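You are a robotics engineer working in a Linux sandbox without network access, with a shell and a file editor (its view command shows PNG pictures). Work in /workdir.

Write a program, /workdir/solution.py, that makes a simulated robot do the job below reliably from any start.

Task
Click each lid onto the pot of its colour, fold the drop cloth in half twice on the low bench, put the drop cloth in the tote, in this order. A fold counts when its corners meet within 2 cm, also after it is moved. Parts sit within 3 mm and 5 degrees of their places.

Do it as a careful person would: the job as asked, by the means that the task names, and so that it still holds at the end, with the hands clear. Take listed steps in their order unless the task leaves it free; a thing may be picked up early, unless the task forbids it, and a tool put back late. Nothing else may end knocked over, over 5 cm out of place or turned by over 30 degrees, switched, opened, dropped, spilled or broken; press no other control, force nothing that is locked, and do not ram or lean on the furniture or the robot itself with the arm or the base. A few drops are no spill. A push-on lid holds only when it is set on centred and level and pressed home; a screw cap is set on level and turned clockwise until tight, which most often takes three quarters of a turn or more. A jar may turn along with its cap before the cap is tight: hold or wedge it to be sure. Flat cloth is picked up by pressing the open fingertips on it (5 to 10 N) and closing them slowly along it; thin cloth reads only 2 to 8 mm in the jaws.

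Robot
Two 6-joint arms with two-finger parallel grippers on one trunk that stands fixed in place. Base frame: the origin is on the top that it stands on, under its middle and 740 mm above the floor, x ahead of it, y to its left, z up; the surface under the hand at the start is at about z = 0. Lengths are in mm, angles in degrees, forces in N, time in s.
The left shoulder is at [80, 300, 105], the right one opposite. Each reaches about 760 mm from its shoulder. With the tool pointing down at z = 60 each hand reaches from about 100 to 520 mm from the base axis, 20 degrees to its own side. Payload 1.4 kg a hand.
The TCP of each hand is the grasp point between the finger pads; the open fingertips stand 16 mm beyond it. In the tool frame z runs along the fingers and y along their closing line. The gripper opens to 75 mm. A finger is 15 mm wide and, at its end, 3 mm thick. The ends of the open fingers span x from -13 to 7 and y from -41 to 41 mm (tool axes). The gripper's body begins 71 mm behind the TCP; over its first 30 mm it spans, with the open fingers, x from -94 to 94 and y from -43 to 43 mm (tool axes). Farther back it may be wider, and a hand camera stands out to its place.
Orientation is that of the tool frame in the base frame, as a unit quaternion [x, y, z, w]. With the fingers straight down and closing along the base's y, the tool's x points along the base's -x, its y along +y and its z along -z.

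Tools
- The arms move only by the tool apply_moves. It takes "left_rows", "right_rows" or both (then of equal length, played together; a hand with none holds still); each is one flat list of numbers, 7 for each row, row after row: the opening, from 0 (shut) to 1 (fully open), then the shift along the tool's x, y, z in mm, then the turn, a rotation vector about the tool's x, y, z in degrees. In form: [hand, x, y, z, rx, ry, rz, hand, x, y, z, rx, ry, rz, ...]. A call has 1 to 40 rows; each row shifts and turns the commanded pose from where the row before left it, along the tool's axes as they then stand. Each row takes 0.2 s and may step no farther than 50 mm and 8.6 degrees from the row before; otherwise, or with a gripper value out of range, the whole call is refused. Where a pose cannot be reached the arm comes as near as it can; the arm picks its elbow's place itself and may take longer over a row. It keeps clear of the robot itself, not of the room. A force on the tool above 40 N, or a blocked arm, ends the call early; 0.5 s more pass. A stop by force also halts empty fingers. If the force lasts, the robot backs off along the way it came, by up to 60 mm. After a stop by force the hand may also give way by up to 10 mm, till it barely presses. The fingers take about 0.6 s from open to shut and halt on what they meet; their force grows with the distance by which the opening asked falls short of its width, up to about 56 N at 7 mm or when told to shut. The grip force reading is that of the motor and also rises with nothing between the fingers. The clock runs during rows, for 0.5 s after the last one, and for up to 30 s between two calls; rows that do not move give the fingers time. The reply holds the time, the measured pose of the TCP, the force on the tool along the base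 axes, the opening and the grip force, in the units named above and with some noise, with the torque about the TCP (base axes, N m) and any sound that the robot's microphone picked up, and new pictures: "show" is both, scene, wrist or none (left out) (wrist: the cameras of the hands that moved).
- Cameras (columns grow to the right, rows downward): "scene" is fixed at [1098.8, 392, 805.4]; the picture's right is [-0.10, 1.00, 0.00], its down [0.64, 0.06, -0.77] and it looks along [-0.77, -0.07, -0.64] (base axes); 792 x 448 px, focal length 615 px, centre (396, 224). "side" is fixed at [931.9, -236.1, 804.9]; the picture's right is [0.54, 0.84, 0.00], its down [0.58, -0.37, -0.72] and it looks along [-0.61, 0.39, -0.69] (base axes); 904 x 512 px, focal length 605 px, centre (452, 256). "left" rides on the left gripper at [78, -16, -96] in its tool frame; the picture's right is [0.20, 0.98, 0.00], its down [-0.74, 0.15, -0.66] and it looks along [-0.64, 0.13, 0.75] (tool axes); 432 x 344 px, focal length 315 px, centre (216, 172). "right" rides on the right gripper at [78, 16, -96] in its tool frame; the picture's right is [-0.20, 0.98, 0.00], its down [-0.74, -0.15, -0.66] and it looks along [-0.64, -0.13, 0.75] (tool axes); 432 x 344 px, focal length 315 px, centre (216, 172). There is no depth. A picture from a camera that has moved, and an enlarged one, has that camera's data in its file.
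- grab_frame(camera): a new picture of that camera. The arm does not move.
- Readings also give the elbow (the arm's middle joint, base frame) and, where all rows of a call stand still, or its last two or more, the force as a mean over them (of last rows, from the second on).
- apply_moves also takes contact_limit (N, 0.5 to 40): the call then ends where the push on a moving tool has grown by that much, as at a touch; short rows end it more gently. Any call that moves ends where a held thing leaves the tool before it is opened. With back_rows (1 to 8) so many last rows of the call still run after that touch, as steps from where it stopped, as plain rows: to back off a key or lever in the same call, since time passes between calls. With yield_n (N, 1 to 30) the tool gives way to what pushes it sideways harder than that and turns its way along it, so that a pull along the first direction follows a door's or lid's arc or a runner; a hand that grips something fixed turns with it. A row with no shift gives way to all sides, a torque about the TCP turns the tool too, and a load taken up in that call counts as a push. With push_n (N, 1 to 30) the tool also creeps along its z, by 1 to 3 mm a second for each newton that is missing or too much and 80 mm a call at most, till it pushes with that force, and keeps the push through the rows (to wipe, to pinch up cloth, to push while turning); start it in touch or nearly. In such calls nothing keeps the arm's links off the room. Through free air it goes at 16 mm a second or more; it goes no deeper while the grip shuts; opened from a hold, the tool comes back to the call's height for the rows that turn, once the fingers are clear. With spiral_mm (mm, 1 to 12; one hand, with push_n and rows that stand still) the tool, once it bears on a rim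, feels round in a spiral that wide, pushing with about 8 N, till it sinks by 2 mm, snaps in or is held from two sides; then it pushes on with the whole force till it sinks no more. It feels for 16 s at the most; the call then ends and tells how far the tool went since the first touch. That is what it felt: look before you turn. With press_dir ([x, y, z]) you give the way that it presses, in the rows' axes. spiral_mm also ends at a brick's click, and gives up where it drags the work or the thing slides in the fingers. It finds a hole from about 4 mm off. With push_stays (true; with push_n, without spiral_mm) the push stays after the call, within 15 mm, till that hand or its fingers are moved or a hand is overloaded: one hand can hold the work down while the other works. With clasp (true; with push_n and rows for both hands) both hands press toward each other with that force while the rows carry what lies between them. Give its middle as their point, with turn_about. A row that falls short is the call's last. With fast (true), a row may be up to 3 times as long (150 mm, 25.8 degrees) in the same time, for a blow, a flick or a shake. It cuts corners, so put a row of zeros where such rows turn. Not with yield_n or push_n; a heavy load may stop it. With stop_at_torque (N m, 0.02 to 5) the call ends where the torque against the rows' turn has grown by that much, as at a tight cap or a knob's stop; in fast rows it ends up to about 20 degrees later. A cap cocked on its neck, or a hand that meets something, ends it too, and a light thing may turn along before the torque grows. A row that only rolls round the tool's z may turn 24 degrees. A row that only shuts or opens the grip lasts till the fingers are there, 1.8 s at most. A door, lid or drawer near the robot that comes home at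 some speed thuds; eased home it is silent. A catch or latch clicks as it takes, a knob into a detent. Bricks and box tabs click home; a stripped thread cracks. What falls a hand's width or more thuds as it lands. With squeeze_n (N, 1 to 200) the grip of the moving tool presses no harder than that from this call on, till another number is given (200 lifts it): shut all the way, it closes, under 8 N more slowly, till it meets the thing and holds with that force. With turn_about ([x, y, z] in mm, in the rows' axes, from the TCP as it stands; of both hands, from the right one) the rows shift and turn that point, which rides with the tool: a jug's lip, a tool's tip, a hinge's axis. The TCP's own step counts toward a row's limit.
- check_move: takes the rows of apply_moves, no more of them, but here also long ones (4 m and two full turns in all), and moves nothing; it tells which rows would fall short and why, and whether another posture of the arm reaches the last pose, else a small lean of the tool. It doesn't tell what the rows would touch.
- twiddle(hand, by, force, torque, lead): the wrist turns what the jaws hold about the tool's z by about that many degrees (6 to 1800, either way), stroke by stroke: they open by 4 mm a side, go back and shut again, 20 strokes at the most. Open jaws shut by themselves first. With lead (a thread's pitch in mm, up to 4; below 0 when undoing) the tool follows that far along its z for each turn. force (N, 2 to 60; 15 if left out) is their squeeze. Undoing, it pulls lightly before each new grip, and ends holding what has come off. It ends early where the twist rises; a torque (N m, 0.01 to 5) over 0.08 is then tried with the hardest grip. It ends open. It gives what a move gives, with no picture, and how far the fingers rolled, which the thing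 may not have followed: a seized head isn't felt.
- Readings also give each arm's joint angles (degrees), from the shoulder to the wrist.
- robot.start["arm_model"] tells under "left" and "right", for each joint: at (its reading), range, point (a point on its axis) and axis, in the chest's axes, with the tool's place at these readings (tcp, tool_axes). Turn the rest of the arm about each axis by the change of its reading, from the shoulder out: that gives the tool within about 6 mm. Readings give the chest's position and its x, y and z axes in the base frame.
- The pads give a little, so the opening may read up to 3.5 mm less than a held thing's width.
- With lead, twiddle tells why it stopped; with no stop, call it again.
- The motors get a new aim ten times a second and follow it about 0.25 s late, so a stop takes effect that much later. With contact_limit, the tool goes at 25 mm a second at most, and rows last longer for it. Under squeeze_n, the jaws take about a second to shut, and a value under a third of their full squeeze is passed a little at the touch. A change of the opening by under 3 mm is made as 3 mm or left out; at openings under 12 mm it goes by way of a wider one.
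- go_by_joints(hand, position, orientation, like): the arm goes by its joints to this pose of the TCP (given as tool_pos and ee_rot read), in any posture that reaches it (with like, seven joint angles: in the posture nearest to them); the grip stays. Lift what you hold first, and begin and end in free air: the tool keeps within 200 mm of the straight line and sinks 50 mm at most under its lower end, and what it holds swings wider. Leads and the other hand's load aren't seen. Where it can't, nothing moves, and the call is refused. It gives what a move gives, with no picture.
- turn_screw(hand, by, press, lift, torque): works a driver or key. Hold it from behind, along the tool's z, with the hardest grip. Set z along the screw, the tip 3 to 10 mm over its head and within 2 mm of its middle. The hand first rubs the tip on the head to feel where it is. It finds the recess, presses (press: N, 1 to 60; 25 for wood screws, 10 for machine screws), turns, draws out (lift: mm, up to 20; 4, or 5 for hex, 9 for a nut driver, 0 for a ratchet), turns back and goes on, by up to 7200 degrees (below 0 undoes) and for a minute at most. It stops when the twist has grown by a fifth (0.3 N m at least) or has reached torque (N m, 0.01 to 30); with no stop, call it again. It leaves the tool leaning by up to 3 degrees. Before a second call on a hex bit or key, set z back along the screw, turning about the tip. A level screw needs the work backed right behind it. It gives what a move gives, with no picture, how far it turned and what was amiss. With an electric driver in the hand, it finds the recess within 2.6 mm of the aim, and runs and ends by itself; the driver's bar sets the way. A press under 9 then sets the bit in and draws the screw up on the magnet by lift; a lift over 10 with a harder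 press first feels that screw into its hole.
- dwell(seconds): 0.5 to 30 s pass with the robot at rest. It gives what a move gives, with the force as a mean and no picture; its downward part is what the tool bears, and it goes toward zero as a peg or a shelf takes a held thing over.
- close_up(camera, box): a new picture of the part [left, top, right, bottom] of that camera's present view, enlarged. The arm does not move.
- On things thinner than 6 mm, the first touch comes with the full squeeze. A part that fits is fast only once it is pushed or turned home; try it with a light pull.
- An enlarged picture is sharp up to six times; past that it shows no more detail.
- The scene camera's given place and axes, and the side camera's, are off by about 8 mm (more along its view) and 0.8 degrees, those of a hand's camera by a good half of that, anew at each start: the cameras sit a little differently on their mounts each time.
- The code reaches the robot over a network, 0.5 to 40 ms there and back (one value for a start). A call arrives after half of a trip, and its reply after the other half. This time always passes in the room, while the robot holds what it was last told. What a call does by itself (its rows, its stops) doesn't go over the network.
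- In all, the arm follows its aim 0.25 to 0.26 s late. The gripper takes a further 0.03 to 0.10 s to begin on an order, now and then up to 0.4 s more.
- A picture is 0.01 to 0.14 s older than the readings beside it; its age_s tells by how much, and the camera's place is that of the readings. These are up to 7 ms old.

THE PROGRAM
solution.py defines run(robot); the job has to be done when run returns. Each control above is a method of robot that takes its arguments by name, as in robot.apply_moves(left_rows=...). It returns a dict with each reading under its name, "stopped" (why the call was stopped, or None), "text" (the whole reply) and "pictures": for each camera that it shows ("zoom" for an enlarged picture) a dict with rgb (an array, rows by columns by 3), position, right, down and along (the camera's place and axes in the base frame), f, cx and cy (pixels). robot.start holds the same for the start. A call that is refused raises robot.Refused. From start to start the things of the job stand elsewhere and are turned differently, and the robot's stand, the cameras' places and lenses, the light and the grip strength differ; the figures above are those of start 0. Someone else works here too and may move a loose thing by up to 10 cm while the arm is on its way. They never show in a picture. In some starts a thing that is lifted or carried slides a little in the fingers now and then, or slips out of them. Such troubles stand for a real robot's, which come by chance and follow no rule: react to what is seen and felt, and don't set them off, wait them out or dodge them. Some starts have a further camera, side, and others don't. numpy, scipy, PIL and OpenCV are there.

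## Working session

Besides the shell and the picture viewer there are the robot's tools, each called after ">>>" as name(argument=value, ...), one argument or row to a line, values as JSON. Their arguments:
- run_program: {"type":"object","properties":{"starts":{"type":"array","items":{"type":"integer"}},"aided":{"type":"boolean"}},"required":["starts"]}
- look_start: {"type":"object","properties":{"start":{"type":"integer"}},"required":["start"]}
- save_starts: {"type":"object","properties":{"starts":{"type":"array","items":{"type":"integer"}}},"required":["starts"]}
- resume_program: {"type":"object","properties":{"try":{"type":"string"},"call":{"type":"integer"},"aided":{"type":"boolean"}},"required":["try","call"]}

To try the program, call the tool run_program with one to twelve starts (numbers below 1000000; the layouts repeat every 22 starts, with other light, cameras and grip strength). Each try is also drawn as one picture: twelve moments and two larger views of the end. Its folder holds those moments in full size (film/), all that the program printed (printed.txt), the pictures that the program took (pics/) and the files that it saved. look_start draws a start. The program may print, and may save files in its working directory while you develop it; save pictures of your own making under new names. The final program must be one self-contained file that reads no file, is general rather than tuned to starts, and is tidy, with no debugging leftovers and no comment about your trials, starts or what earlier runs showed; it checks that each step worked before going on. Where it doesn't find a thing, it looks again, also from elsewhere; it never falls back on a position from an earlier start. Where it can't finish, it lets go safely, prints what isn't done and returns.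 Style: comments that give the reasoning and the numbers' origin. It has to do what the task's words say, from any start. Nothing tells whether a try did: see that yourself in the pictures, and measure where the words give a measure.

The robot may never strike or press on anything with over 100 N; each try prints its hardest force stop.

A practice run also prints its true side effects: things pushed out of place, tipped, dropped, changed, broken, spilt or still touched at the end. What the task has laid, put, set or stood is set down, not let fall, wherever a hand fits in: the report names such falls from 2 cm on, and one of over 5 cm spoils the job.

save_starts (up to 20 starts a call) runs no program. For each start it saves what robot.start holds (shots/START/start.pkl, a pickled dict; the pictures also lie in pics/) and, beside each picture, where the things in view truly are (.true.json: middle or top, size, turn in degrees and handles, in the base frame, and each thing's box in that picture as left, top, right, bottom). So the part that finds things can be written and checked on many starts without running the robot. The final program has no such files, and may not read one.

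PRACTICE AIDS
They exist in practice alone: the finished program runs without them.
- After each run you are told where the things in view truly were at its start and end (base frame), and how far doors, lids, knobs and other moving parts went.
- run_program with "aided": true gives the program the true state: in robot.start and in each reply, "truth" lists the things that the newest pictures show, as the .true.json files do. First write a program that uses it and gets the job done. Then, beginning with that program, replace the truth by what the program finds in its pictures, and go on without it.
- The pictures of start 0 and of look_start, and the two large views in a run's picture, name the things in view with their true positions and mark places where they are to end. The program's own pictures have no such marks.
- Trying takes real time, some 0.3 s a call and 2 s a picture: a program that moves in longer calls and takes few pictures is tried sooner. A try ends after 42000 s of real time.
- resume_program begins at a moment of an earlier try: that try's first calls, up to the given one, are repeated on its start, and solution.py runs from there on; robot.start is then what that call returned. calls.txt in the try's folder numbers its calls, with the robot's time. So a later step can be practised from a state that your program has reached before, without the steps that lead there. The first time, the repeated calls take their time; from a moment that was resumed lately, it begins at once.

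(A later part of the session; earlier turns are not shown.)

```bash
cd /workdir && python3 - <<'EOF'
import pickle,numpy as np
np.set_printoptions(precision=0,suppress=True)
for s in range(0,40):
    P=pickle.load(open(f'shots/{s}/start.pkl','rb'))['pictures']
    print(s,*[f"{n} {np.array(P[n]['position'])} f{P[n]['f']:.0f} {P[n]['rgb'].shape[1]}" for n in ('scene','side') if n in P],'| wrist f%.0f'%P['left']['f'],P['left']['rgb'].shape[:2])
EOF
```

```text
0 scene [1099.  392.  805.] f615 792 side [ 932. -236.  805.] f605 904 | wrist f315 (344, 432)
1 scene [  88. -608. 1017.] f378 792 side [ 714.  377. 1017.] f578 904 | wrist f315 (344, 432)
2 scene [1166. -471.  731.] f577 792 side [ 697. -914.  730.] f495 904 | wrist f315 (344, 432)
3 scene [1485. 1123. 1073.] f615 792 side [965. 738. 694.] f628 904 | wrist f315 (344, 432)
4 scene [ 870. -151.  934.] f468 792 side [1261.  852.  922.] f703 904 | wrist f315 (344, 432)
5 scene [949. 258. 955.] f543 792 side [ -73. -797. 1251.] f657 904 | wrist f315 (344, 432)
6 scene [942. 231. 905.] f531 792 side [ 948. -496.  905.] f565 904 | wrist f315 (344, 432)
7 scene [996. -74. 869.] f533 792 side [1510. -321. 1356.] f703 904 | wrist f315 (344, 432)
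8 scene [1205.  136.  661.] f610 792 side [ 662. -958.  660.] f499 904 | wrist f315 (344, 432)
9 scene [ 635. -349.  936.] f469 792 side [1274. -477. 1460.] f703 904 | wrist f315 (344, 432)
10 scene [1529.  272.  839.] f615 792 side [ 970. -780.  672.] f532 904 | wrist f315 (344, 432)
11 scene [1382.  417. 1014.] f615 792 side [1682.  -78. 1259.] f703 904 | wrist f315 (344, 432)
12 scene [1164.  337.  759.] f615 792 side [1851.  406. 1067.] f703 904 | wrist f315 (344, 432)
13 scene [ 785. -162. 1002.] f478 792 side [-307.  829. 1261.] f703 904 | wrist f315 (344, 432)
14 scene [ 861. -442. 1020.] f521 792 side [1212.   35.  770.] f681 904 | wrist f315 (344, 432)
15 scene [949. 724. 830.] f498 792 side [ 822. -512. 1198.] f703 904 | wrist f315 (344, 432)
16 scene [-135. 1306. 1550.] f615 792 side [1105.  554.  767.] f662 904 | wrist f315 (344, 432)
17 scene [1383.  557.  876.] f615 792 side [-525. 1203. 1398.] f703 904 | wrist f315 (344, 432)
18 scene [864.  -4. 985.] f529 792 side [-835. 1401. 1044.] f703 904 | wrist f315 (344, 432)
19 scene [896.  34. 949.] f615 792 side [-258. 1179. 1524.] f703 904 | wrist f315 (344, 432)
20 scene [1266. -315.  683.] f615 792 side [ 861. -868.  682.] f490 904 | wrist f315 (344, 432)
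21 scene [ 801.  950. 1241.] f611 792 side [-446.  804. 1241.] f703 904 | wrist f315 (344, 432)
22 scene [ 596. -603. 1220.] f580 792 side [-578. 1161. 1515.] f703 904 | wrist f315 (344, 432)
23 scene [888. 476. 851.] f536 792 side [ 480. -942.  768.] f504 904 | wrist f315 (344, 432)
24 scene [  807. -1058.  1080.] f555 792 side [1100. -399.  849.] f682 904 | wrist f315 (344, 432)
25 scene [-339.  827.  701.] f478 792 side [1062.  560.  701.] f651 904 | wrist f315 (344, 432)
26 scene [ 852. -210.  915.] f454 792 side [1471.  348.  876.] f703 904 | wrist f315 (344, 432)
27 scene [    4. -1106.  1006.] f615 792 side [ 1512. -1176.  1022.] f703 904 | wrist f315 (344, 432)
28 scene [1009. -447.  878.] f539 792 side [ 778.  603. 1216.] f703 904 | wrist f315 (344, 432)
29 scene [ 879. -328.  801.] f463 792 side [1324.  705. 1007.] f703 904 | wrist f315 (344, 432)
30 scene [1168. -518.  653.] f594 792 side [1206.  146.  653.] f696 904 | wrist f315 (344, 432)
31 scene [ 819. -358.  801.] f515 792 side [-484.  622.  802.] f703 904 | wrist f315 (344, 432)
32 scene [ 972. -727.  738.] f454 792 side [  -52. -1077.  1036.] f703 904 | wrist f315 (344, 432)
33 scene [ 848. -365.  807.] f438 792 side [1701.  155. 1278.] f703 904 | wrist f315 (344, 432)
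34 scene [ 754. -170. 1017.] f450 792 side [ 299.  862. 1017.] f412 904 | wrist f315 (344, 432)
35 scene [ 870. -374. 1281.] f602 792 side [  50. -299. 1003.] f435 904 | wrist f315 (344, 432)
36 scene [ 404. -731.  983.] f419 792 side [1147.  717. 1567.] f703 904 | wrist f315 (344, 432)
37 scene [1071.  414.  840.] f590 792 side [ 638. -275.  994.] f546 904 | wrist f315 (344, 432)
38 scene [1813.  574. 1087.] f615 792 side [1180.  429.  712.] f703 904 | wrist f315 (344, 432)
39 scene [ 190.  791. 1006.] f378 792 side [ 670. -442. 1292.] f647 904 | wrist f315 (344, 432)
```

```bash
cd /workdir && python3 - <<'EOF'
from sub import *
sub('dev/devtools.py',"def save(m):","def save(m, name='state'):")
sub('dev/devtools.py',"_P(open('state.pkl', 'wb')).dump(m.__dict__)","_P(open(name + '.pkl', 'wb')).dump(m.__dict__); print('saved', name, 'after own call', CALLS[0])")
sub('dev/devtools.py',"def load(robot, run, kind):","def load(robot, run, kind, name='state'):")
sub('dev/devtools.py',"'/workdir/runs/%s*/state.pkl' % run","'/workdir/runs/%s*/%s.pkl' % (run, name)")
EOF
cat >> exp/util.py <<'EOF'
def frame(O,h):
    u,v=along(h*DEG),along((h+90)*DEG)
    return (lambda a,b,z:V(O[0],O[1],0)+a*u+b*v+z*UP),u,v
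def let_go(m,ways):
    m.set_jaws({a:45 for a in ways},1)
    m.carry({a:[a.tip+15*UP,a.tip+w] for a,w in ways.items()},None,120)
EOF
sh mk.sh <<'EOF'
def main(robot):
    m=load(robot,'029_start0',Hands);r,l=m.right,m.left
    P,u,v=frame((185,150),-5)
    m.carry({r:[P(-10,20,530)],l:[P(-10,330,530)]},{r:tool_axes(75*DEG,20*DEG),l:tool_axes(60*DEG,0)},160,4);c=peek(m,'stretch');print(r.tip,l.tip)
    way=[(150,335),(330,160),(300,130),(230,25)]
    m.carry({r:[P(a,20,z) for a,z in way],l:[P(a,330,z) for a,z in way]},None,130,1);c=peek(m,'laid');print(r.tip,l.tip)
    let_go(m,{r:V(-60,-60,130),l:V(-60,30,130)});c=both(m,'free')
    save(m,'laid')
    e=unit(c[0]-c[1]);w=np.cross(e,UP)
    pinch_at(m,r,at_height(c[1]+20*e+26*w,1),50,heading(w));c2=peek(m,'pinched')
    pinch_at(m,l,at_height(c[0]-20*e+26*w,1),50,heading(w));c2=peek(m,'pinched');print(r.tip,l.tip)
    m.carry({r:[P(20,20,200),P(-10,20,520)],l:[P(20,330,200),P(-10,330,520)]},None,160,4);c=both(m,'hang');print(r.tip,l.tip)
    save(m,'hang')
EOF
```

```text
(no output)
```

>>> resume_program(
  try="029_start0",
  call=73,
  aided=true,
)

```text
start 0: the program ran to its end; ended at 159 s after 32 calls; force stops 0; side effects: drop cloth is still touched; picture: runs/031_start0/film.png
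truly, at the start (base frame, mm): pot lid middle [405.0, -89.0, 19.0], turned 90.0 degrees; pot lid middle [483.0, -112.0, 19.0], turned 87.0 degrees; pot lid middle [245.0, -89.0, 19.0], turned 90.0 degrees; pot lid middle [325.0, -89.0, 19.0], turned 90.0 degrees; drop cloth middle [383.0, 276.0, 29.0], its own corners [[292.0, 377.0, 1.0], [366.0, 292.0, 1.0], [316.0, 182.0, 6.0], [492.0, 251.0, 2.0]], 16% lying open; low bench top [200.0, 330.0, 0.0], turned 90.0 degrees; tote top [348.0, 734.0, 4.0], turned 92.0 degrees; paint pot board middle [365.0, -35.0, 9.0], turned 90.0 degrees; paint pot strip middle [365.0, 1.0, 33.0], turned 90.0 degrees
truly, at the end (base frame, mm): pot lid middle [405.0, -89.0, 19.0], turned 90.0 degrees; pot lid middle [483.0, -112.0, 19.0], turned 87.0 degrees; pot lid middle [245.0, -89.0, 19.0], turned 90.0 degrees; pot lid middle [325.0, -89.0, 19.0], turned 90.0 degrees; drop cloth middle [191.0, 264.0, 368.0], its own corners [[186.0, 479.0, 512.0], [166.0, 190.0, 447.0], [185.0, 135.0, 185.0], [188.0, 341.0, 100.0]], 10% lying open; low bench top [200.0, 330.0, 0.0], turned 90.0 degrees; tote top [348.0, 734.0, 4.0], turned 92.0 degrees
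stretch t=118 [[191, 434, 54], [209, 134, 115], [167, 161, 532], [206, 470, 544]] sides [306.7 420.  311.7 491.5] open 0.08 top 556.0
[179.5 165.9 535.2] [205.6 468.2 526.5]
laid t=124 [[227, 450, 3], [292, 151, 1], [408, 145, 34], [457, 459, 24]] sides [306.  120.8 318.  231.1] open 0.4 top 47.0
[418.7 157.2  22.5] [440.9 446.5  25.3]
free t=128 [[227, 450, 3], [292, 151, 1], [411, 130, 13], [455, 440, 4]] sides [306.  121.4 313.2 228.2] open 0.41 top 47.0
saved laid after own call 8
pinch right [313.2 176.1   1. ] cost 5.6 lean 30 closing 180
  squeeze 13.2 3.0
pinched t=141 [[227, 450, 3], [295, 132, 1], [411, 131, 13], [455, 441, 4]] sides [325.2 116.6 313.2 228.2] open 0.39 top 42.0
pinch left [256.7 436.    1. ] cost 1.5 lean 10 closing -165
  squeeze 13.1 2.4
pinched t=154 [[245, 454, 1], [295, 132, 1], [411, 130, 13], [454, 441, 3]] sides [325.9 116.6 314.1 209.4] open 0.39 top 43.0
[313.6 178.6   3.9] [257.7 436.6   1.5]
hang t=159 [[186, 479, 512], [166, 190, 447], [185, 136, 185], [189, 341, 100]] sides [296.9 268.2 222.  434.5] open 0.1 top 537.0
[178.1 179.  491.5] [202.7 464.5 516.3]
saved hang after own call 32
```

```bash
cd /workdir/dev; cat ../runs/031*/notes.txt; python3 pics.py 031 'left|right|side' 4 90 999
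```

```text
15: pressed [0.5 0.3 1.1] [-1.0, -2.5, 6.0] level -0.32
17: shut [1.  1.8 2.6] 3.00 56.20
25: pressed [-1.9 -0.5  0.4] [-0.3, -0.6, 11.4] level 1.69
27: shut [1.  0.6 0.4] 2.40 55.80
11
```

View /workdir/view/a.png

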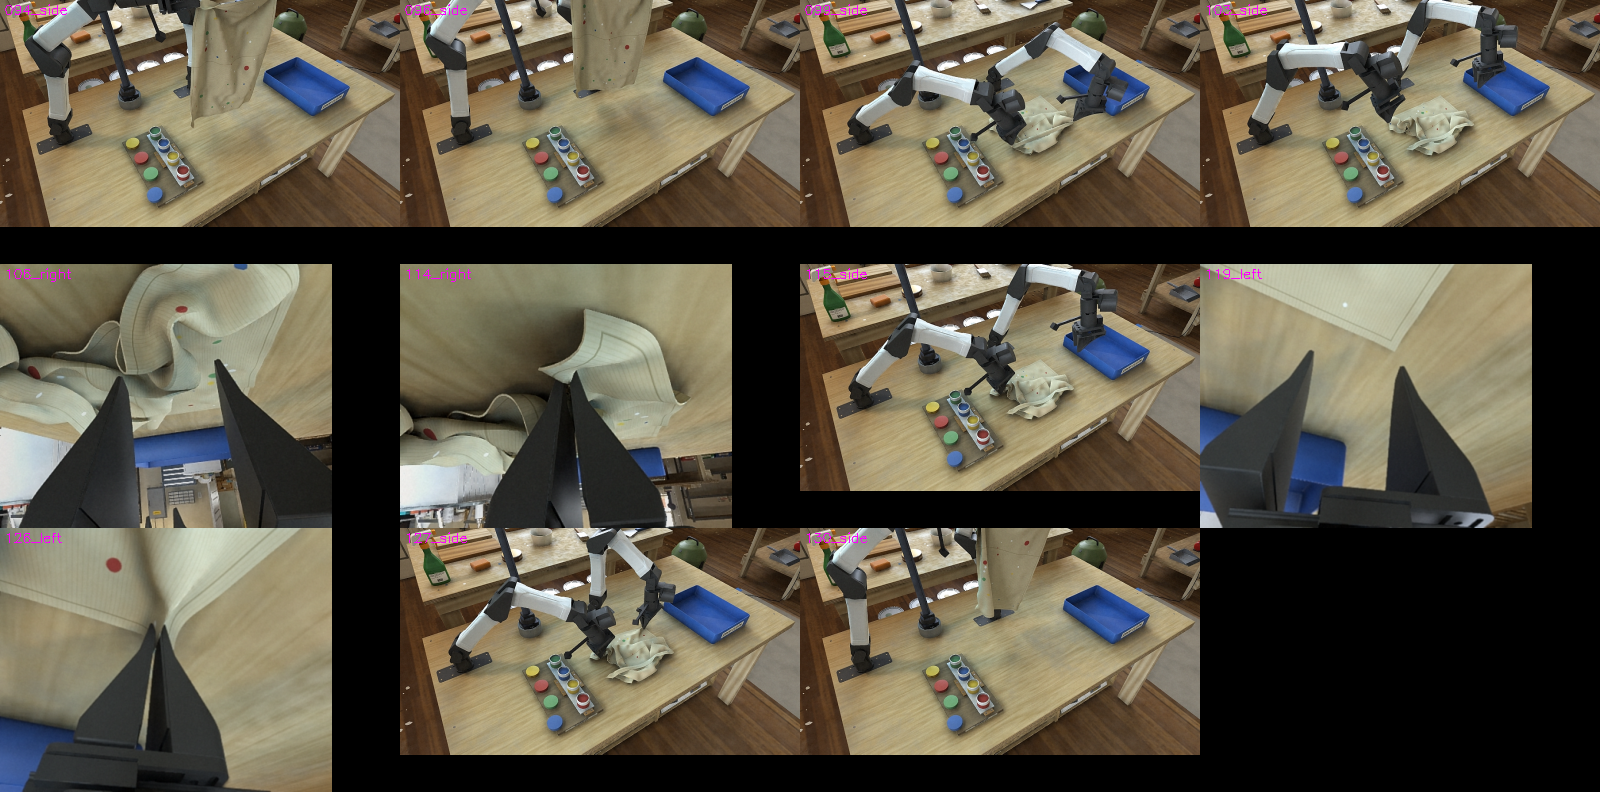

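```bash
cd /workdir/dev; cat > crop.py <<'EOF'
"""crop.py RUN regex cols from to  cx cy cz half : crops of the fixed pictures round a point"""
import sys,glob,re,json
from cam import *
run=glob.glob('/workdir/runs/'+sys.argv[1]+'*')[0];pat=sys.argv[2];cols=int(sys.argv[3]);a,z=int(sys.argv[4]),int(sys.argv[5]);c=np.array(list(map(float,sys.argv[6:9])));half=float(sys.argv[9])
ims=[];W=min(1600//cols,600)
for f in sorted(glob.glob(run+'/pics/*.png'),key=lambda f:int(f.split('/')[-1].split('_')[0])):
    n=f.split('/')[-1]
    if not(re.search(pat,n) and a<=int(n.split('_')[0])<=z): continue
    j=json.load(open(f[:-4]+'.json'));im=cv2.imread(f)[:,:,::-1]
    q=np.array([j['right'],j['down'],j['along']])@(c-np.array(j['position']));ff=j['f'] if 'f' in j else j['focal_px']
    u=np.array([im.shape[1]/2,im.shape[0]/2])+ff*q[:2]/q[2];k=W/(2*half*ff/q[2])
    out=cv2.warpAffine(im,np.array([[k,0,W/2-k*u[0]],[0,k,W*.375-k*u[1]]]),(W,int(W*.75)),flags=cv2.INTER_CUBIC)
    cv2.putText(out,n[:-4],(4,14),0,.45,(255,0,255),1);ims.append(out)
print(len(ims));sheet(ims,cols,'/workdir/view/a.png')
EOF
cat ../runs/031*/pics/103_side.json; python3 crop.py 031 'side|scene' 3 96 103 330 300 50 330
```

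```text
{"position": [931.9, -236.1, 804.9], "right": [0.539, 0.8423, 0.0], "down": [0.5802, -0.3713, -0.7249], "along": [-0.6106, 0.3907, -0.6889], "f": 604.8, "cx": 452.0, "cy": 256.0, "age_s": 0.042}4
```

View /workdir/view/a.png

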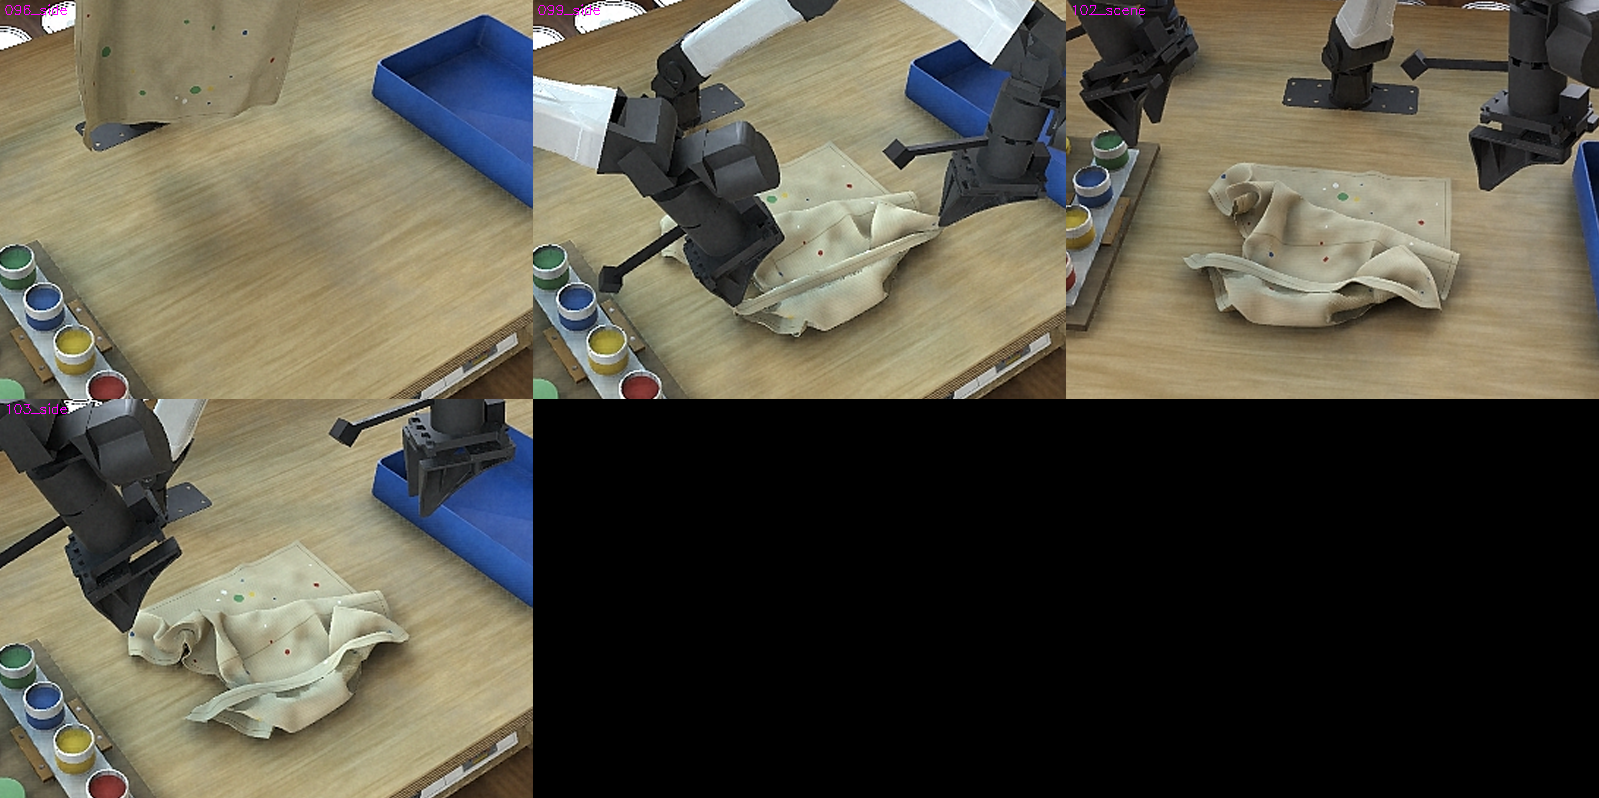

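```bash
cd /workdir && sh mk.sh <<'EOF'
def main(robot):
    m=load(robot,'031_start0',Hands,'laid');r,l=m.right,m.left
    c=peek(m,'start');e=unit(c[0]-c[1]);w=np.cross(e,UP);b=unit(w-e)
    pinch_at(m,l,at_height(c[0]+26*b,1),56,heading(b)+np.pi/2)
    m.carry({r:[V(230,-130,200)]},None,200)
    m.carry({l:[V(330,330,450),V(340,110,650)]},{l:hang(l,V(340,110,0))},200,5);c=both(m,'hang');print(l.tip)
    m.carry({l:[V(340,470,330)]},None,150,1);c=both(m,'tail')
    save(m,'tail')
    b=unit((l.tip-c[2])*[1,1,0])
    pinch_at(m,r,at_height(c[2]+26*b,1),56,heading(b)+np.pi/2)
    m.carry({r:[V(400,130,200),V(470,100,370)],l:[V(400,500,380),V(470,560,370)]},{r:tool_axes(45*DEG,70*DEG),l:tool_axes(30*DEG,60*DEG)},150,2);c=peek(m,'both')
    for k in range(4):
        m.carry({r:[V(470,90-10*k,370)],l:[V(470,590+20*k,370)]},None,80,2);print(norm(r.tip-l.tip),m.reply['left_force'],m.reply['right_force'])
    c=both(m,'stretched')
    save(m,'stretched')
EOF
grep -n "" runs/031_start0/calls.txt | sed -n 80,83p
```

```text
80:80 127.9 s grab_frame
81:81 128.0 s grab_frame
82:82 128.9 s apply_moves
83:83 130.5 s apply_moves
```

>>> resume_program(
  try="031_start0",
  call=81,
  aided=true,
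)

```text
start 0: the program ran to its end; ended at 180 s after 35 calls; force stops 0; side effects: drop cloth is still touched; picture: runs/032_start0/film.png
truly, at the start (base frame, mm): pot lid middle [405.0, -89.0, 19.0], turned 90.0 degrees; pot lid middle [483.0, -112.0, 19.0], turned 87.0 degrees; pot lid middle [245.0, -89.0, 19.0], turned 90.0 degrees; pot lid middle [325.0, -89.0, 19.0], turned 90.0 degrees; drop cloth middle [383.0, 276.0, 29.0], its own corners [[292.0, 377.0, 1.0], [366.0, 292.0, 1.0], [316.0, 182.0, 6.0], [492.0, 251.0, 2.0]], 16% lying open; low bench top [200.0, 330.0, 0.0], turned 90.0 degrees; tote top [348.0, 734.0, 4.0], turned 92.0 degrees; paint pot board middle [365.0, -35.0, 9.0], turned 90.0 degrees; paint pot strip middle [365.0, 1.0, 33.0], turned 90.0 degrees
truly, at the end (base frame, mm): pot lid middle [405.0, -89.0, 19.0], turned 90.0 degrees; pot lid middle [483.0, -112.0, 19.0], turned 87.0 degrees; pot lid middle [245.0, -89.0, 19.0], turned 90.0 degrees; pot lid middle [325.0, -89.0, 19.0], turned 90.0 degrees; drop cloth middle [480.0, 372.0, 321.0], its own corners [[457.0, 614.0, 354.0], [487.0, 442.0, 147.0], [455.0, 60.0, 369.0], [477.0, 279.0, 145.0]], 12% lying open; low bench top [200.0, 330.0, 0.0], turned 90.0 degrees; tote top [348.0, 734.0, 4.0], turned 92.0 degrees; paint pot strip middle [365.0, 1.0, 33.0], turned 90.0 degrees; tote middle [348.0, 734.0, 30.0], turned 92.0 degrees; paint pot board middle [365.0, -35.0, 9.0], turned 90.0 degrees
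start t=128 [[227, 450, 3], [292, 151, 1], [411, 130, 13], [455, 440, 4]] sides [306.  121.4 313.2 228.2] open 0.41 top 47.0
pinch left [248.9 435.9   1. ] cost 1.3 lean 10 closing 56
  squeeze 13.3 2.7
hang t=150 [[321, 111, 621], [345, 64, 368], [316, 19, 143], [306, 18, 251]] sides [258.4 231.3 108.5 381.8] open 0.08 top 678.0
[343.9 110.7 647.5]
tail t=154 [[314, 467, 317], [361, 460, 47], [374, 190, 4], [432, 383, 3]] sides [274.1 273.7 201.5 345.8] open 0.21 top 361.0
saved tail after own call 17
pinch right [370.9 215.8   1. ] cost 8.1 lean 40 closing 167
  squeeze 12.9 1.8
both t=173 [[454, 533, 363], [486, 427, 110], [450, 92, 372], [502, 240, 106]] sides [276.2 426.8 308.8 392.7] open 0.25 top 396.0
493.47486780600264 [-2.3, -1.9, -3.0] [-2.4, -1.1, -3.6]
520.2145007750554 [-1.4, -1.2, -0.9] [2.2, 3.4, 2.5]
552.2502520109201 [0.6, -0.7, 1.4] [-0.3, 1.8, -0.1]
575.0147088039782 [-1.5, -3.2, -2.0] [1.3, 4.2, 2.4]
stretched t=180 [[457, 614, 354], [487, 442, 147], [455, 60, 369], [477, 279, 145]] sides [270.8 443.  314.  395.4] open 0.12 top 396.0
saved stretched after own call 35
```

```bash
cd /workdir/dev; cat ../runs/032*/notes.txt; python3 pics.py 032 'left|right|scene' 4 104 999
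```

```text
7: pressed [-3.8 -2.1 -0.3] [0.6, 0.9, 8.1] level -1.56
9: shut [-10.8  -9.3   0.3] 2.70 55.90
24: pressed [ 1.  -0.8  0.7] [-0.9, -1.1, 6.1] level -0.83
26: shut [4.  1.8 3.1] 1.80 55.50
7
```

View /workdir/view/a.png

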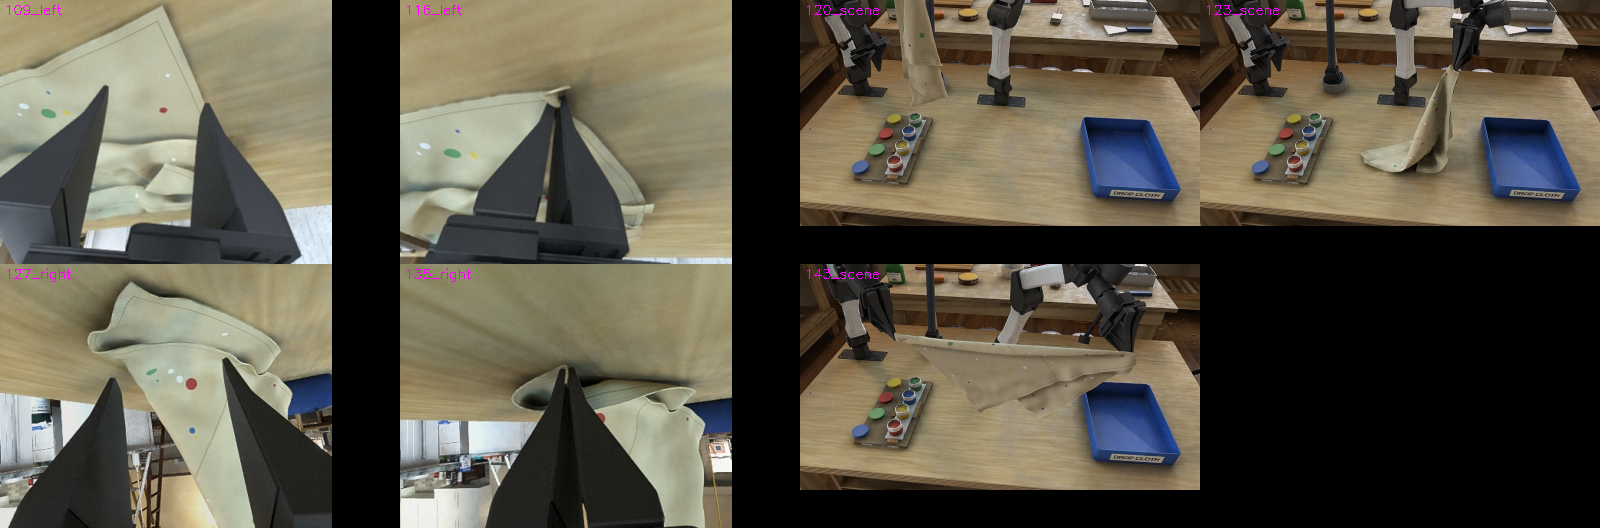

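```bash
cd /workdir && sh mk.sh <<'EOF'
def main(robot):
    m=load(robot,'032_start0',Hands,'stretched');r,l=m.right,m.left
    m.carry({r:[V(480,70,270),V(230,80,90)],l:[V(480,620,270),V(230,600,110)]},{r:tool_axes(65*DEG,15*DEG),l:tool_axes(50*DEG,10*DEG)},130,1);c=both(m,'flaps')
    m.carry({l:[V(230,510,25)]},None,130)
    let_go(m,{l:V(0,0,150)});c=both(m,'free')
    save(m,'flaps')
    b=along(heading(c[2]-c[3])-45*DEG)
    pinch_at(m,l,at_height(c[3]+26*b,1),56,heading(b)+np.pi/2)
    m.carry({r:[V(260,100,250),V(300,140,530)],l:[V(380,330,250),V(300,440,530)]},{r:tool_axes(60*DEG,50*DEG),l:tool_axes(30*DEG,50*DEG)},150,2);c=peek(m,'both')
    for k in range(4):
        m.carry({r:[V(300,140,530)],l:[V(300,455+15*k,530)]},None,80,2);print(norm(r.tip-l.tip),m.reply['left_force'],m.reply['right_force'])
    c=both(m,'stretched');print(r.tip,l.tip)
    save(m,'stretched')
EOF
```

```text
(no output)
```

>>> resume_program(
  try="032_start0",
  call=116,
  aided=true,
)

```text
start 0: the program ran to its end; ended at 217 s after 26 calls; force stops 0; side effects: drop cloth is still touched; picture: runs/033_start0/film.png
truly, at the start (base frame, mm): pot lid middle [405.0, -89.0, 19.0], turned 90.0 degrees; pot lid middle [483.0, -112.0, 19.0], turned 87.0 degrees; pot lid middle [245.0, -89.0, 19.0], turned 90.0 degrees; pot lid middle [325.0, -89.0, 19.0], turned 90.0 degrees; drop cloth middle [383.0, 276.0, 29.0], its own corners [[292.0, 377.0, 1.0], [366.0, 292.0, 1.0], [316.0, 182.0, 6.0], [492.0, 251.0, 2.0]], 16% lying open; low bench top [200.0, 330.0, 0.0], turned 90.0 degrees; tote top [348.0, 734.0, 4.0], turned 92.0 degrees; paint pot board middle [365.0, -35.0, 9.0], turned 90.0 degrees; paint pot strip middle [365.0, 1.0, 33.0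], turned 90.0 degrees
truly, at the end (base frame, mm): pot lid middle [405.0, -89.0, 19.0], turned 90.0 degrees; pot lid middle [483.0, -112.0, 19.0], turned 87.0 degrees; pot lid middle [245.0, -89.0, 19.0], turned 90.0 degrees; pot lid middle [325.0, -89.0, 19.0], turned 90.0 degrees; drop cloth middle [282.0, 306.0, 352.0], its own corners [[273.0, 431.0, 81.0], [326.0, 209.0, 159.0], [276.0, 146.0, 531.0], [312.0, 463.0, 559.0]], 12% lying open; low bench top [200.0, 330.0, 0.0], turned 90.0 degrees; tote top [348.0, 734.0, 4.0], turned 92.0 degrees
flaps t=184 [[232, 577, 126], [447, 444, 6], [225, 71, 103], [437, 264, 4]] sides [279.8 444.8 303.3 393.5] open 0.38 top 126.0
free t=189 [[214, 488, 18], [441, 442, 7], [225, 71, 103], [439, 263, 5]] sides [231.9 439.9 303.7 318.5] open 0.42 top 103.0
saved flaps after own call 8
pinch left [413.  264.4   1. ] cost 0.3 lean 10 closing 85
  squeeze 13.2 2.1
both t=209 [[267, 444, 74], [326, 124, 128], [282, 138, 525], [304, 434, 553]] sides [329.8 399.7 298.1 480.5] open 0.1 top 553.0
299.3761877274604 [-0.2, -3.5, -1.5] [-0.5, 3.6, -0.1]
303.78129337991686 [1.3, -5.3, 2.1] [0.5, 5.1, 1.7]
312.65071651242687 [0.2, -6.2, 0.3] [0.8, 7.8, 1.2]
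318.2781759355963 [-0.2, -9.2, 0.8] [0.4, 7.5, -1.8]
stretched t=217 [[273, 431, 81], [325, 209, 159], [276, 146, 531], [312, 463, 559]] sides [241.  380.5 320.3 480.7] open 0.12 top 570.0
[289.2 149.4 532.7] [304.3 467.2 538.1]
saved stretched after own call 26
```

```bash
cd /workdir/dev; cat ../runs/033*/notes.txt; python3 pics.py 033 'left|right|scene' 3 144 999
```

```text
15: pressed [ 1.5  0.7 -1.3] [-1.1, -0.9, 8.2] level -0.63
17: shut [ 2.3  5.5 -1.2] 2.10 55.80
5
```

View /workdir/view/a.png

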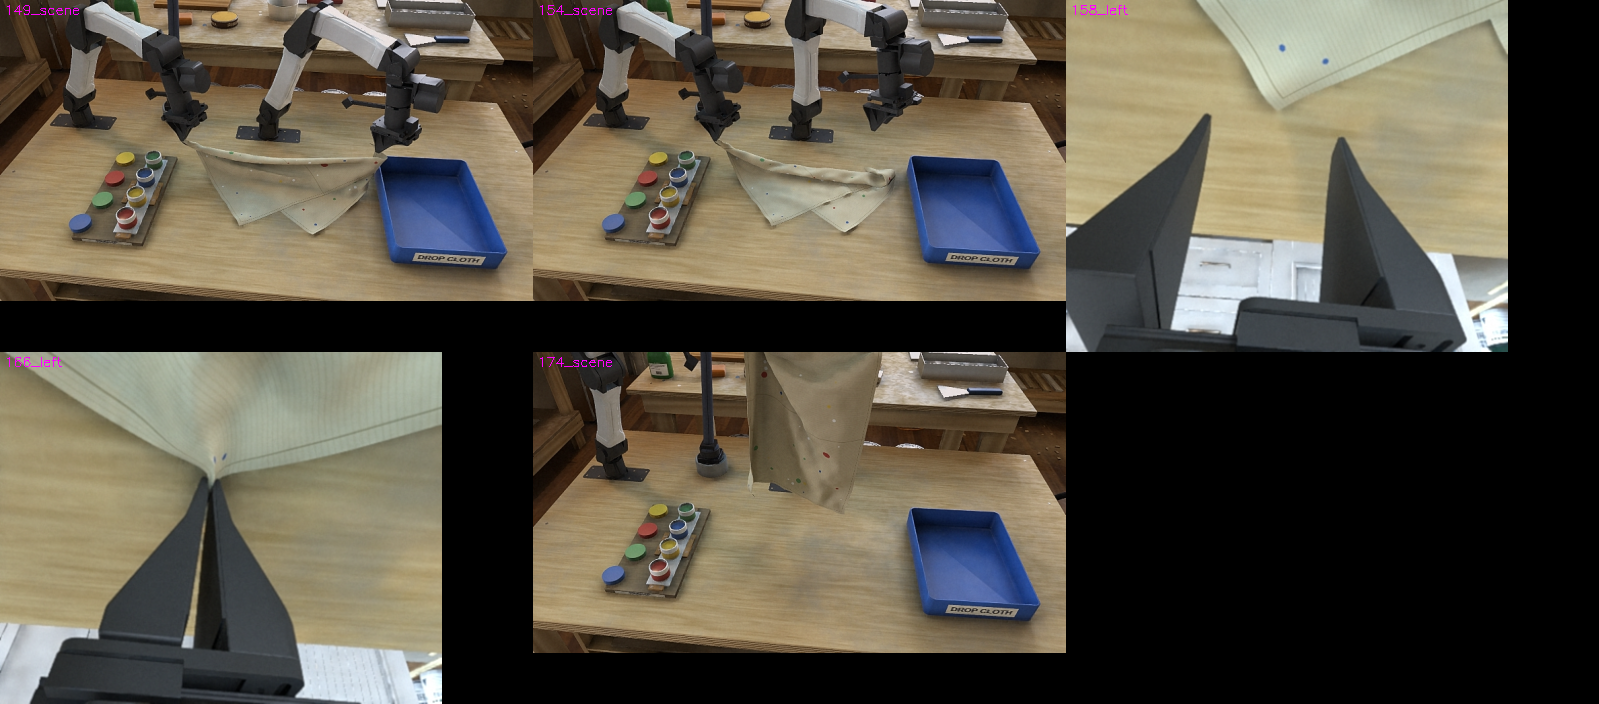

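```bash
cd /workdir && cat >> exp/util.py <<'EOF'
def truth_corners(m): return np.array([t for t in m.robot.truth if t['name']=='drop cloth'][0]['own_corners'])
def trial(m,a,k,b,phi,inset,opening,force=7,lean=10,others=()):
    m.set_jaws({a:opening})
    c0=truth_corners(m);place=at_height(c0[k]+inset*b,1);tool=tool_axes(heading(b)+phi*DEG,lean*DEG)
    m.travel(a,a.for_tip(place+35*UP,tool));m.squeeze_on(a,place,tool,force);shut=a.tip
    m.carry({a:[a.tip+50*UP+10*b]},None,100);m.hand_shot(a);c1=truth_corners(m);t1=a.tip;g=(a.opening,a.squeeze)
    F=np.array([b,np.cross(UP,b),UP])
    m.carry({a:[place+5*UP]},None,80);m.settle(a,place+4*UP,2,2)
    m.set_jaws({a:opening});m.carry({a:[a.tip+45*UP]},None,100);m.hand_shot(a);c2=truth_corners(m)
    print('corner',k,'phi',phi,'inset',inset,'open',opening,'F',force,'| grip',g,'hand slid',F@(shut-place),'corner-tip',F@(c1[k]-t1),[F@(c1[o]-t1) for o in others],'| after',F@(c2[k]-c0[k]),[F@(c2[o]-c0[o]) for o in others],flush=True)
EOF
sh mk.sh <<'EOF'
def main(robot):
    m=load(robot,'033_start0',Hands,'flaps');r,l=m.right,m.left
    c=peek(m)
    bD=along(heading(c[2]-c[3])-50*DEG);bB=along(190*DEG)
    for k,b,phi,inset,opening in [(3,bD,180,16,40),(3,bD,180,12,30),(3,bD,180,26,30),(3,bD,135,26,48),(1,bB,135,24,36),(1,bB,90,28,44),(1,bB,180,20,50),(1,bB,135,50,40)]:
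        trial(m,l,k,b,phi,inset,opening)
EOF
```

```text
(no output)
```

>>> resume_program(
  try="033_start0",
  call=124,
  aided=true,
)

```text
start 0: the program ran to its end; ended at 350 s after 117 calls; force stops 0; side effects: drop cloth is still touched; picture: runs/034_start0/film.png
truly, at the start (base frame, mm): pot lid middle [405.0, -89.0, 19.0], turned 90.0 degrees; pot lid middle [483.0, -112.0, 19.0], turned 87.0 degrees; pot lid middle [245.0, -89.0, 19.0], turned 90.0 degrees; pot lid middle [325.0, -89.0, 19.0], turned 90.0 degrees; drop cloth middle [383.0, 276.0, 29.0], its own corners [[292.0, 377.0, 1.0], [366.0, 292.0, 1.0], [316.0, 182.0, 6.0], [492.0, 251.0, 2.0]], 16% lying open; low bench top [200.0, 330.0, 0.0], turned 90.0 degrees; tote top [348.0, 734.0, 4.0], turned 92.0 degrees; paint pot board middle [365.0, -35.0, 9.0], turned 90.0 degrees; paint pot strip middle [365.0, 1.0, 33.0], turned 90.0 degrees
truly, at the end (base frame, mm): pot lid middle [405.0, -89.0, 19.0], turned 90.0 degrees; pot lid middle [483.0, -112.0, 19.0], turned 87.0 degrees; pot lid middle [245.0, -89.0, 19.0], turned 90.0 degrees; pot lid middle [325.0, -89.0, 19.0], turned 90.0 degrees; drop cloth middle [313.0, 339.0, 12.0], its own corners [[238.0, 492.0, 11.0], [467.0, 417.0, 1.0], [223.0, 70.0, 104.0], [472.0, 225.0, 3.0]], 42% lying open; low bench top [200.0, 330.0, 0.0], turned 90.0 degrees; tote top [348.0, 734.0, 4.0], turned 92.0 degrees; paint pot strip middle [365.0, 1.0, 33.0], turned 90.0 degrees; paint pot board middle [365.0, -35.0, 9.0], turned 90.0 degrees; tote middle [348.0, 734.0, 30.0], turned 92.0 degrees
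 t=189 [[214, 488, 18], [441, 442, 7], [225, 71, 103], [439, 263, 5]] sides [231.9 439.9 303.7 318.5] open 0.42 top 103.0
corner 3 phi 180 inset 16 open 40 F 7 | grip (1.5, 56.1) hand slid [ 5.1 -5.9 -1.2] corner-tip [-11.2   0.3  16.2] [] | after [-4.8  5.4  5. ] []
corner 3 phi 180 inset 12 open 30 F 7 | grip (1.5, 55.8) hand slid [ 2.7 -2.8 -1.4] corner-tip [-7.2  0.6 15.5] [] | after [-4.1  7.5  1. ] []
corner 3 phi 180 inset 26 open 30 F 7 | grip (0.3, 0.1) hand slid [ 1.9  0.2 -0.9] corner-tip [-46.2   6.4 -36.4] [] | after [-6.9  6.1 -8. ] []
corner 3 phi 135 inset 26 open 48 F 7 | grip (2.4, 37.8) hand slid [ 6.1  3.5 -1.2] corner-tip [-12.5  10.9   2. ] [] | after [-3.1  0.6  1. ] []
corner 1 phi 135 inset 24 open 36 F 7 | grip (0.0, 0.1) hand slid [-0.2  0.8 -0.4] corner-tip [-39.6  -2.4 -32.7] [] | after [-4.1 -0.3  0. ] []
corner 1 phi 90 inset 28 open 44 F 7 | grip (1.8, 56.0) hand slid [15.   1.2 -0.8] corner-tip [-4.7 -4.9  0.1] [] | after [-0.3 -2.  -6. ] []
corner 1 phi 180 inset 20 open 50 F 7 | grip (2.4, 44.2) hand slid [ 2.  -0.2 -0.5] corner-tip [-31.1   3.5   9.9] [] | after [-14.1   6.5   3. ] []
corner 1 phi 135 inset 50 open 40 F 7 | grip (1.5, 56.1) hand slid [-2.8 -1.  -0.2] corner-tip [-27.8 -18.4 -28.4] [] | after [-0.5 14.3 -3. ] []
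```

```bash
cd /workdir/dev; grep -v shut ../runs/034*/notes.txt; python3 pics.py 034 'left' 6 156 999
```

```text
7: pressed [-4.6  2.3 -2. ] [-0.1, 0.4, 8.1] level 1.24
22: pressed [-2.6  0.8 -1.9] [-0.6, 0.7, 8.3] level 0.05
38: pressed [-2.2  0.2 -1.4] [0.8, 0.3, 7.8] level -0.27
41:    ! 241.40 stopped in row 4 (left hand): the held thing left the tool; the commanded pose is now the measured one ['stopped in row 4 (left hand): the held thing left the tool; the commanded pose is now the measured one']
52: pressed [-0.7  0.  -1.8] [0.1, -0.1, 7.9] level -0.39
65: pressed [-2.2 -2.2 -0.8] [-0.2, -0.6, 8.8] level -1.34
68:    ! 285.20 stopped in row 4 (left hand): the held thing left the tool; the commanded pose is now the measured one ['stopped in row 4 (left hand): the held thing left the tool; the commanded pose is now the measured one']
80: pressed [-3.3 -1.1 -1.6] [-1.4, 0.6, 10.4] level -0.55
95: pressed [-2.3 -1.2 -1.1] [-0.2, -1.1, 9.0] level -0.10
108: pressed [-0.7 -0.9 -1.1] [-0.4, 0.0, 7.6] level -0.42
16
```

View /workdir/view/a.png

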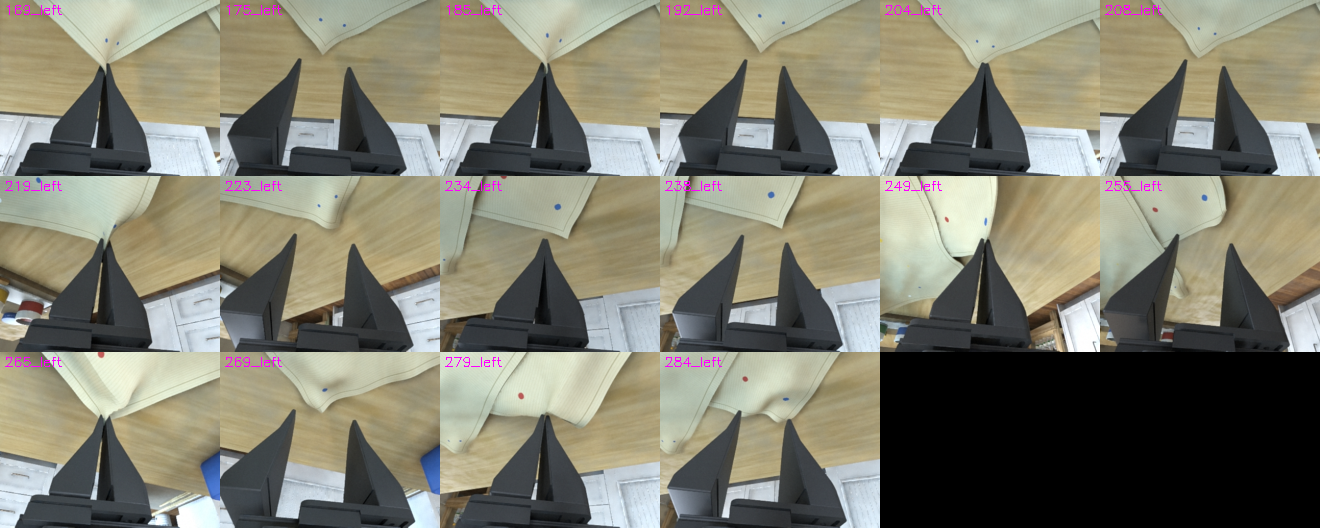

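```bash
cd /workdir/dev; cat cam.py | head -40; cat > an11.py <<'EOF'
import pickle,json,glob
from cam import *
ims=[]
for s in range(40):
    best=None
    for n in ('left','right'):
        T=json.load(open(f'/workdir/shots/{s}/pics/000_{n}.true.json'))['things']
        for t in T:
            if t['name']=='drop cloth':
                b=t['box'];a=(b[2]-b[0])*(b[3]-b[1])
                if best is None or a>best[0]: best=(a,n)
    if best and best[0]>9000:
        im=cv2.imread(f'/workdir/shots/{s}/pics/000_{best[1]}.png')[:230,:,::-1]
        im=cv2.resize(im,None,fx=.6,fy=.6,interpolation=cv2.INTER_AREA);cv2.putText(im,str(s),(4,14),0,.45,(255,0,255),1);ims.append(im)
print(len(ims));sheet(ims,6,'/workdir/view/a.png')
EOF
python3 an11.py
```

```text
import numpy as np, json, cv2
class View:
    def __init__(s,p):
        s.rgb=p.get('rgb');s.c=np.array(p['position'],float)
        M=np.array([p['right'],p['down'],p['along']],float);u,_,v=np.linalg.svd(M);s.M=u@v
        s.f,s.cx,s.cy=p['f'],p['cx'],p['cy']
    def px(s,P):
        q=(np.asarray(P,float)-s.c)@s.M.T
        return np.stack([s.cx+s.f*q[...,0]/q[...,2]-.5,s.cy+s.f*q[...,1]/q[...,2]-.5],-1)
    def ray(s,uv):
        uv=np.asarray(uv,float)
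        d=np.stack([(uv[...,0]+.5-s.cx)/s.f,(uv[...,1]+.5-s.cy)/s.f,np.ones(uv.shape[:-1])],-1)@s.M
        return d/np.linalg.norm(d,axis=-1,keepdims=True)
    def on(s,uv,z=0):
        d=s.ray(uv);return s.c+d*((z-s.c[2])/d[...,2])[...,None]
    def box(s,P,pad=0):
        u=s.px(P).reshape(-1,2);H,W=s.rgb.shape[:2]
        lo=np.maximum(u.min(0)-pad,0);hi=np.minimum(u.max(0)+pad,[W,H])
        return [int(lo[0]),int(lo[1]),int(np.ceil(hi[0])),int(np.ceil(hi[1]))]
def load(path):
    path=path.replace('.png','')
    p=json.load(open(path+'.json'));p['rgb']=cv2.imread(path+'.png')[:,:,::-1].copy();return View(p)
def cube(c,r):
    r=np.ones(3)*r
    return np.array(c)+np.array([[i,j,k] for i in(-1,1) for j in(-1,1) for k in(-1,1)])*r
def sheet(ims,cols,path,w=None):
    H=max(i.shape[0] for i in ims);W=max(i.shape[1] for i in ims)
    out=np.zeros((H*((len(ims)+cols-1)//cols),W*cols,3),np.uint8)
    for k,i in enumerate(ims):
        if i.ndim==2: i=np.dstack([i]*3)
        out[k//cols*H:k//cols*H+i.shape[0],k%cols*W:k%cols*W+i.shape[1]]=i
    if w and out.shape[1]>w: out=cv2.resize(out,None,fx=w/out.shape[1],fy=w/out.shape[1],interpolation=cv2.INTER_AREA)
    cv2.imwrite(path,out[:,:,::-1])Traceback (most recent call last):
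  File "/workdir/dev/an11.py", line 10, in <module>
    b=t['box'];a=(b[2]-b[0])*(b[3]-b[1])
      ~^^^^^^^
KeyError: 'box'
```

View /workdir/view/a.png

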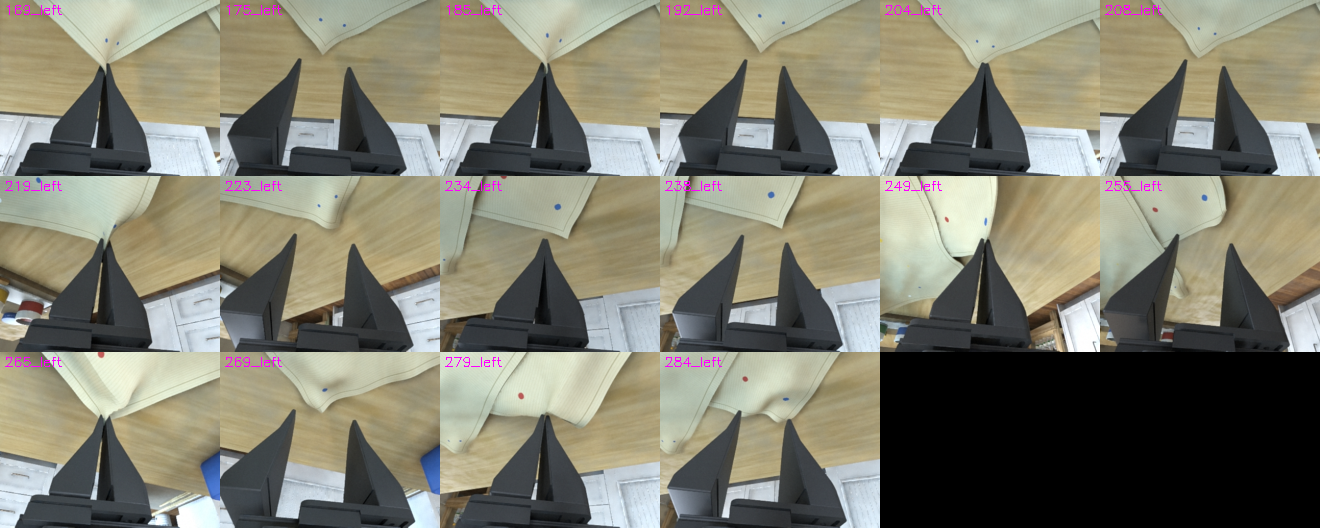

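```bash
cd /workdir/dev; sed -i "s/if t\['name'\]=='drop cloth':/if t['name']=='drop cloth' and 'box' in t:/" an11.py; python3 an11.py
```

```text
25
```

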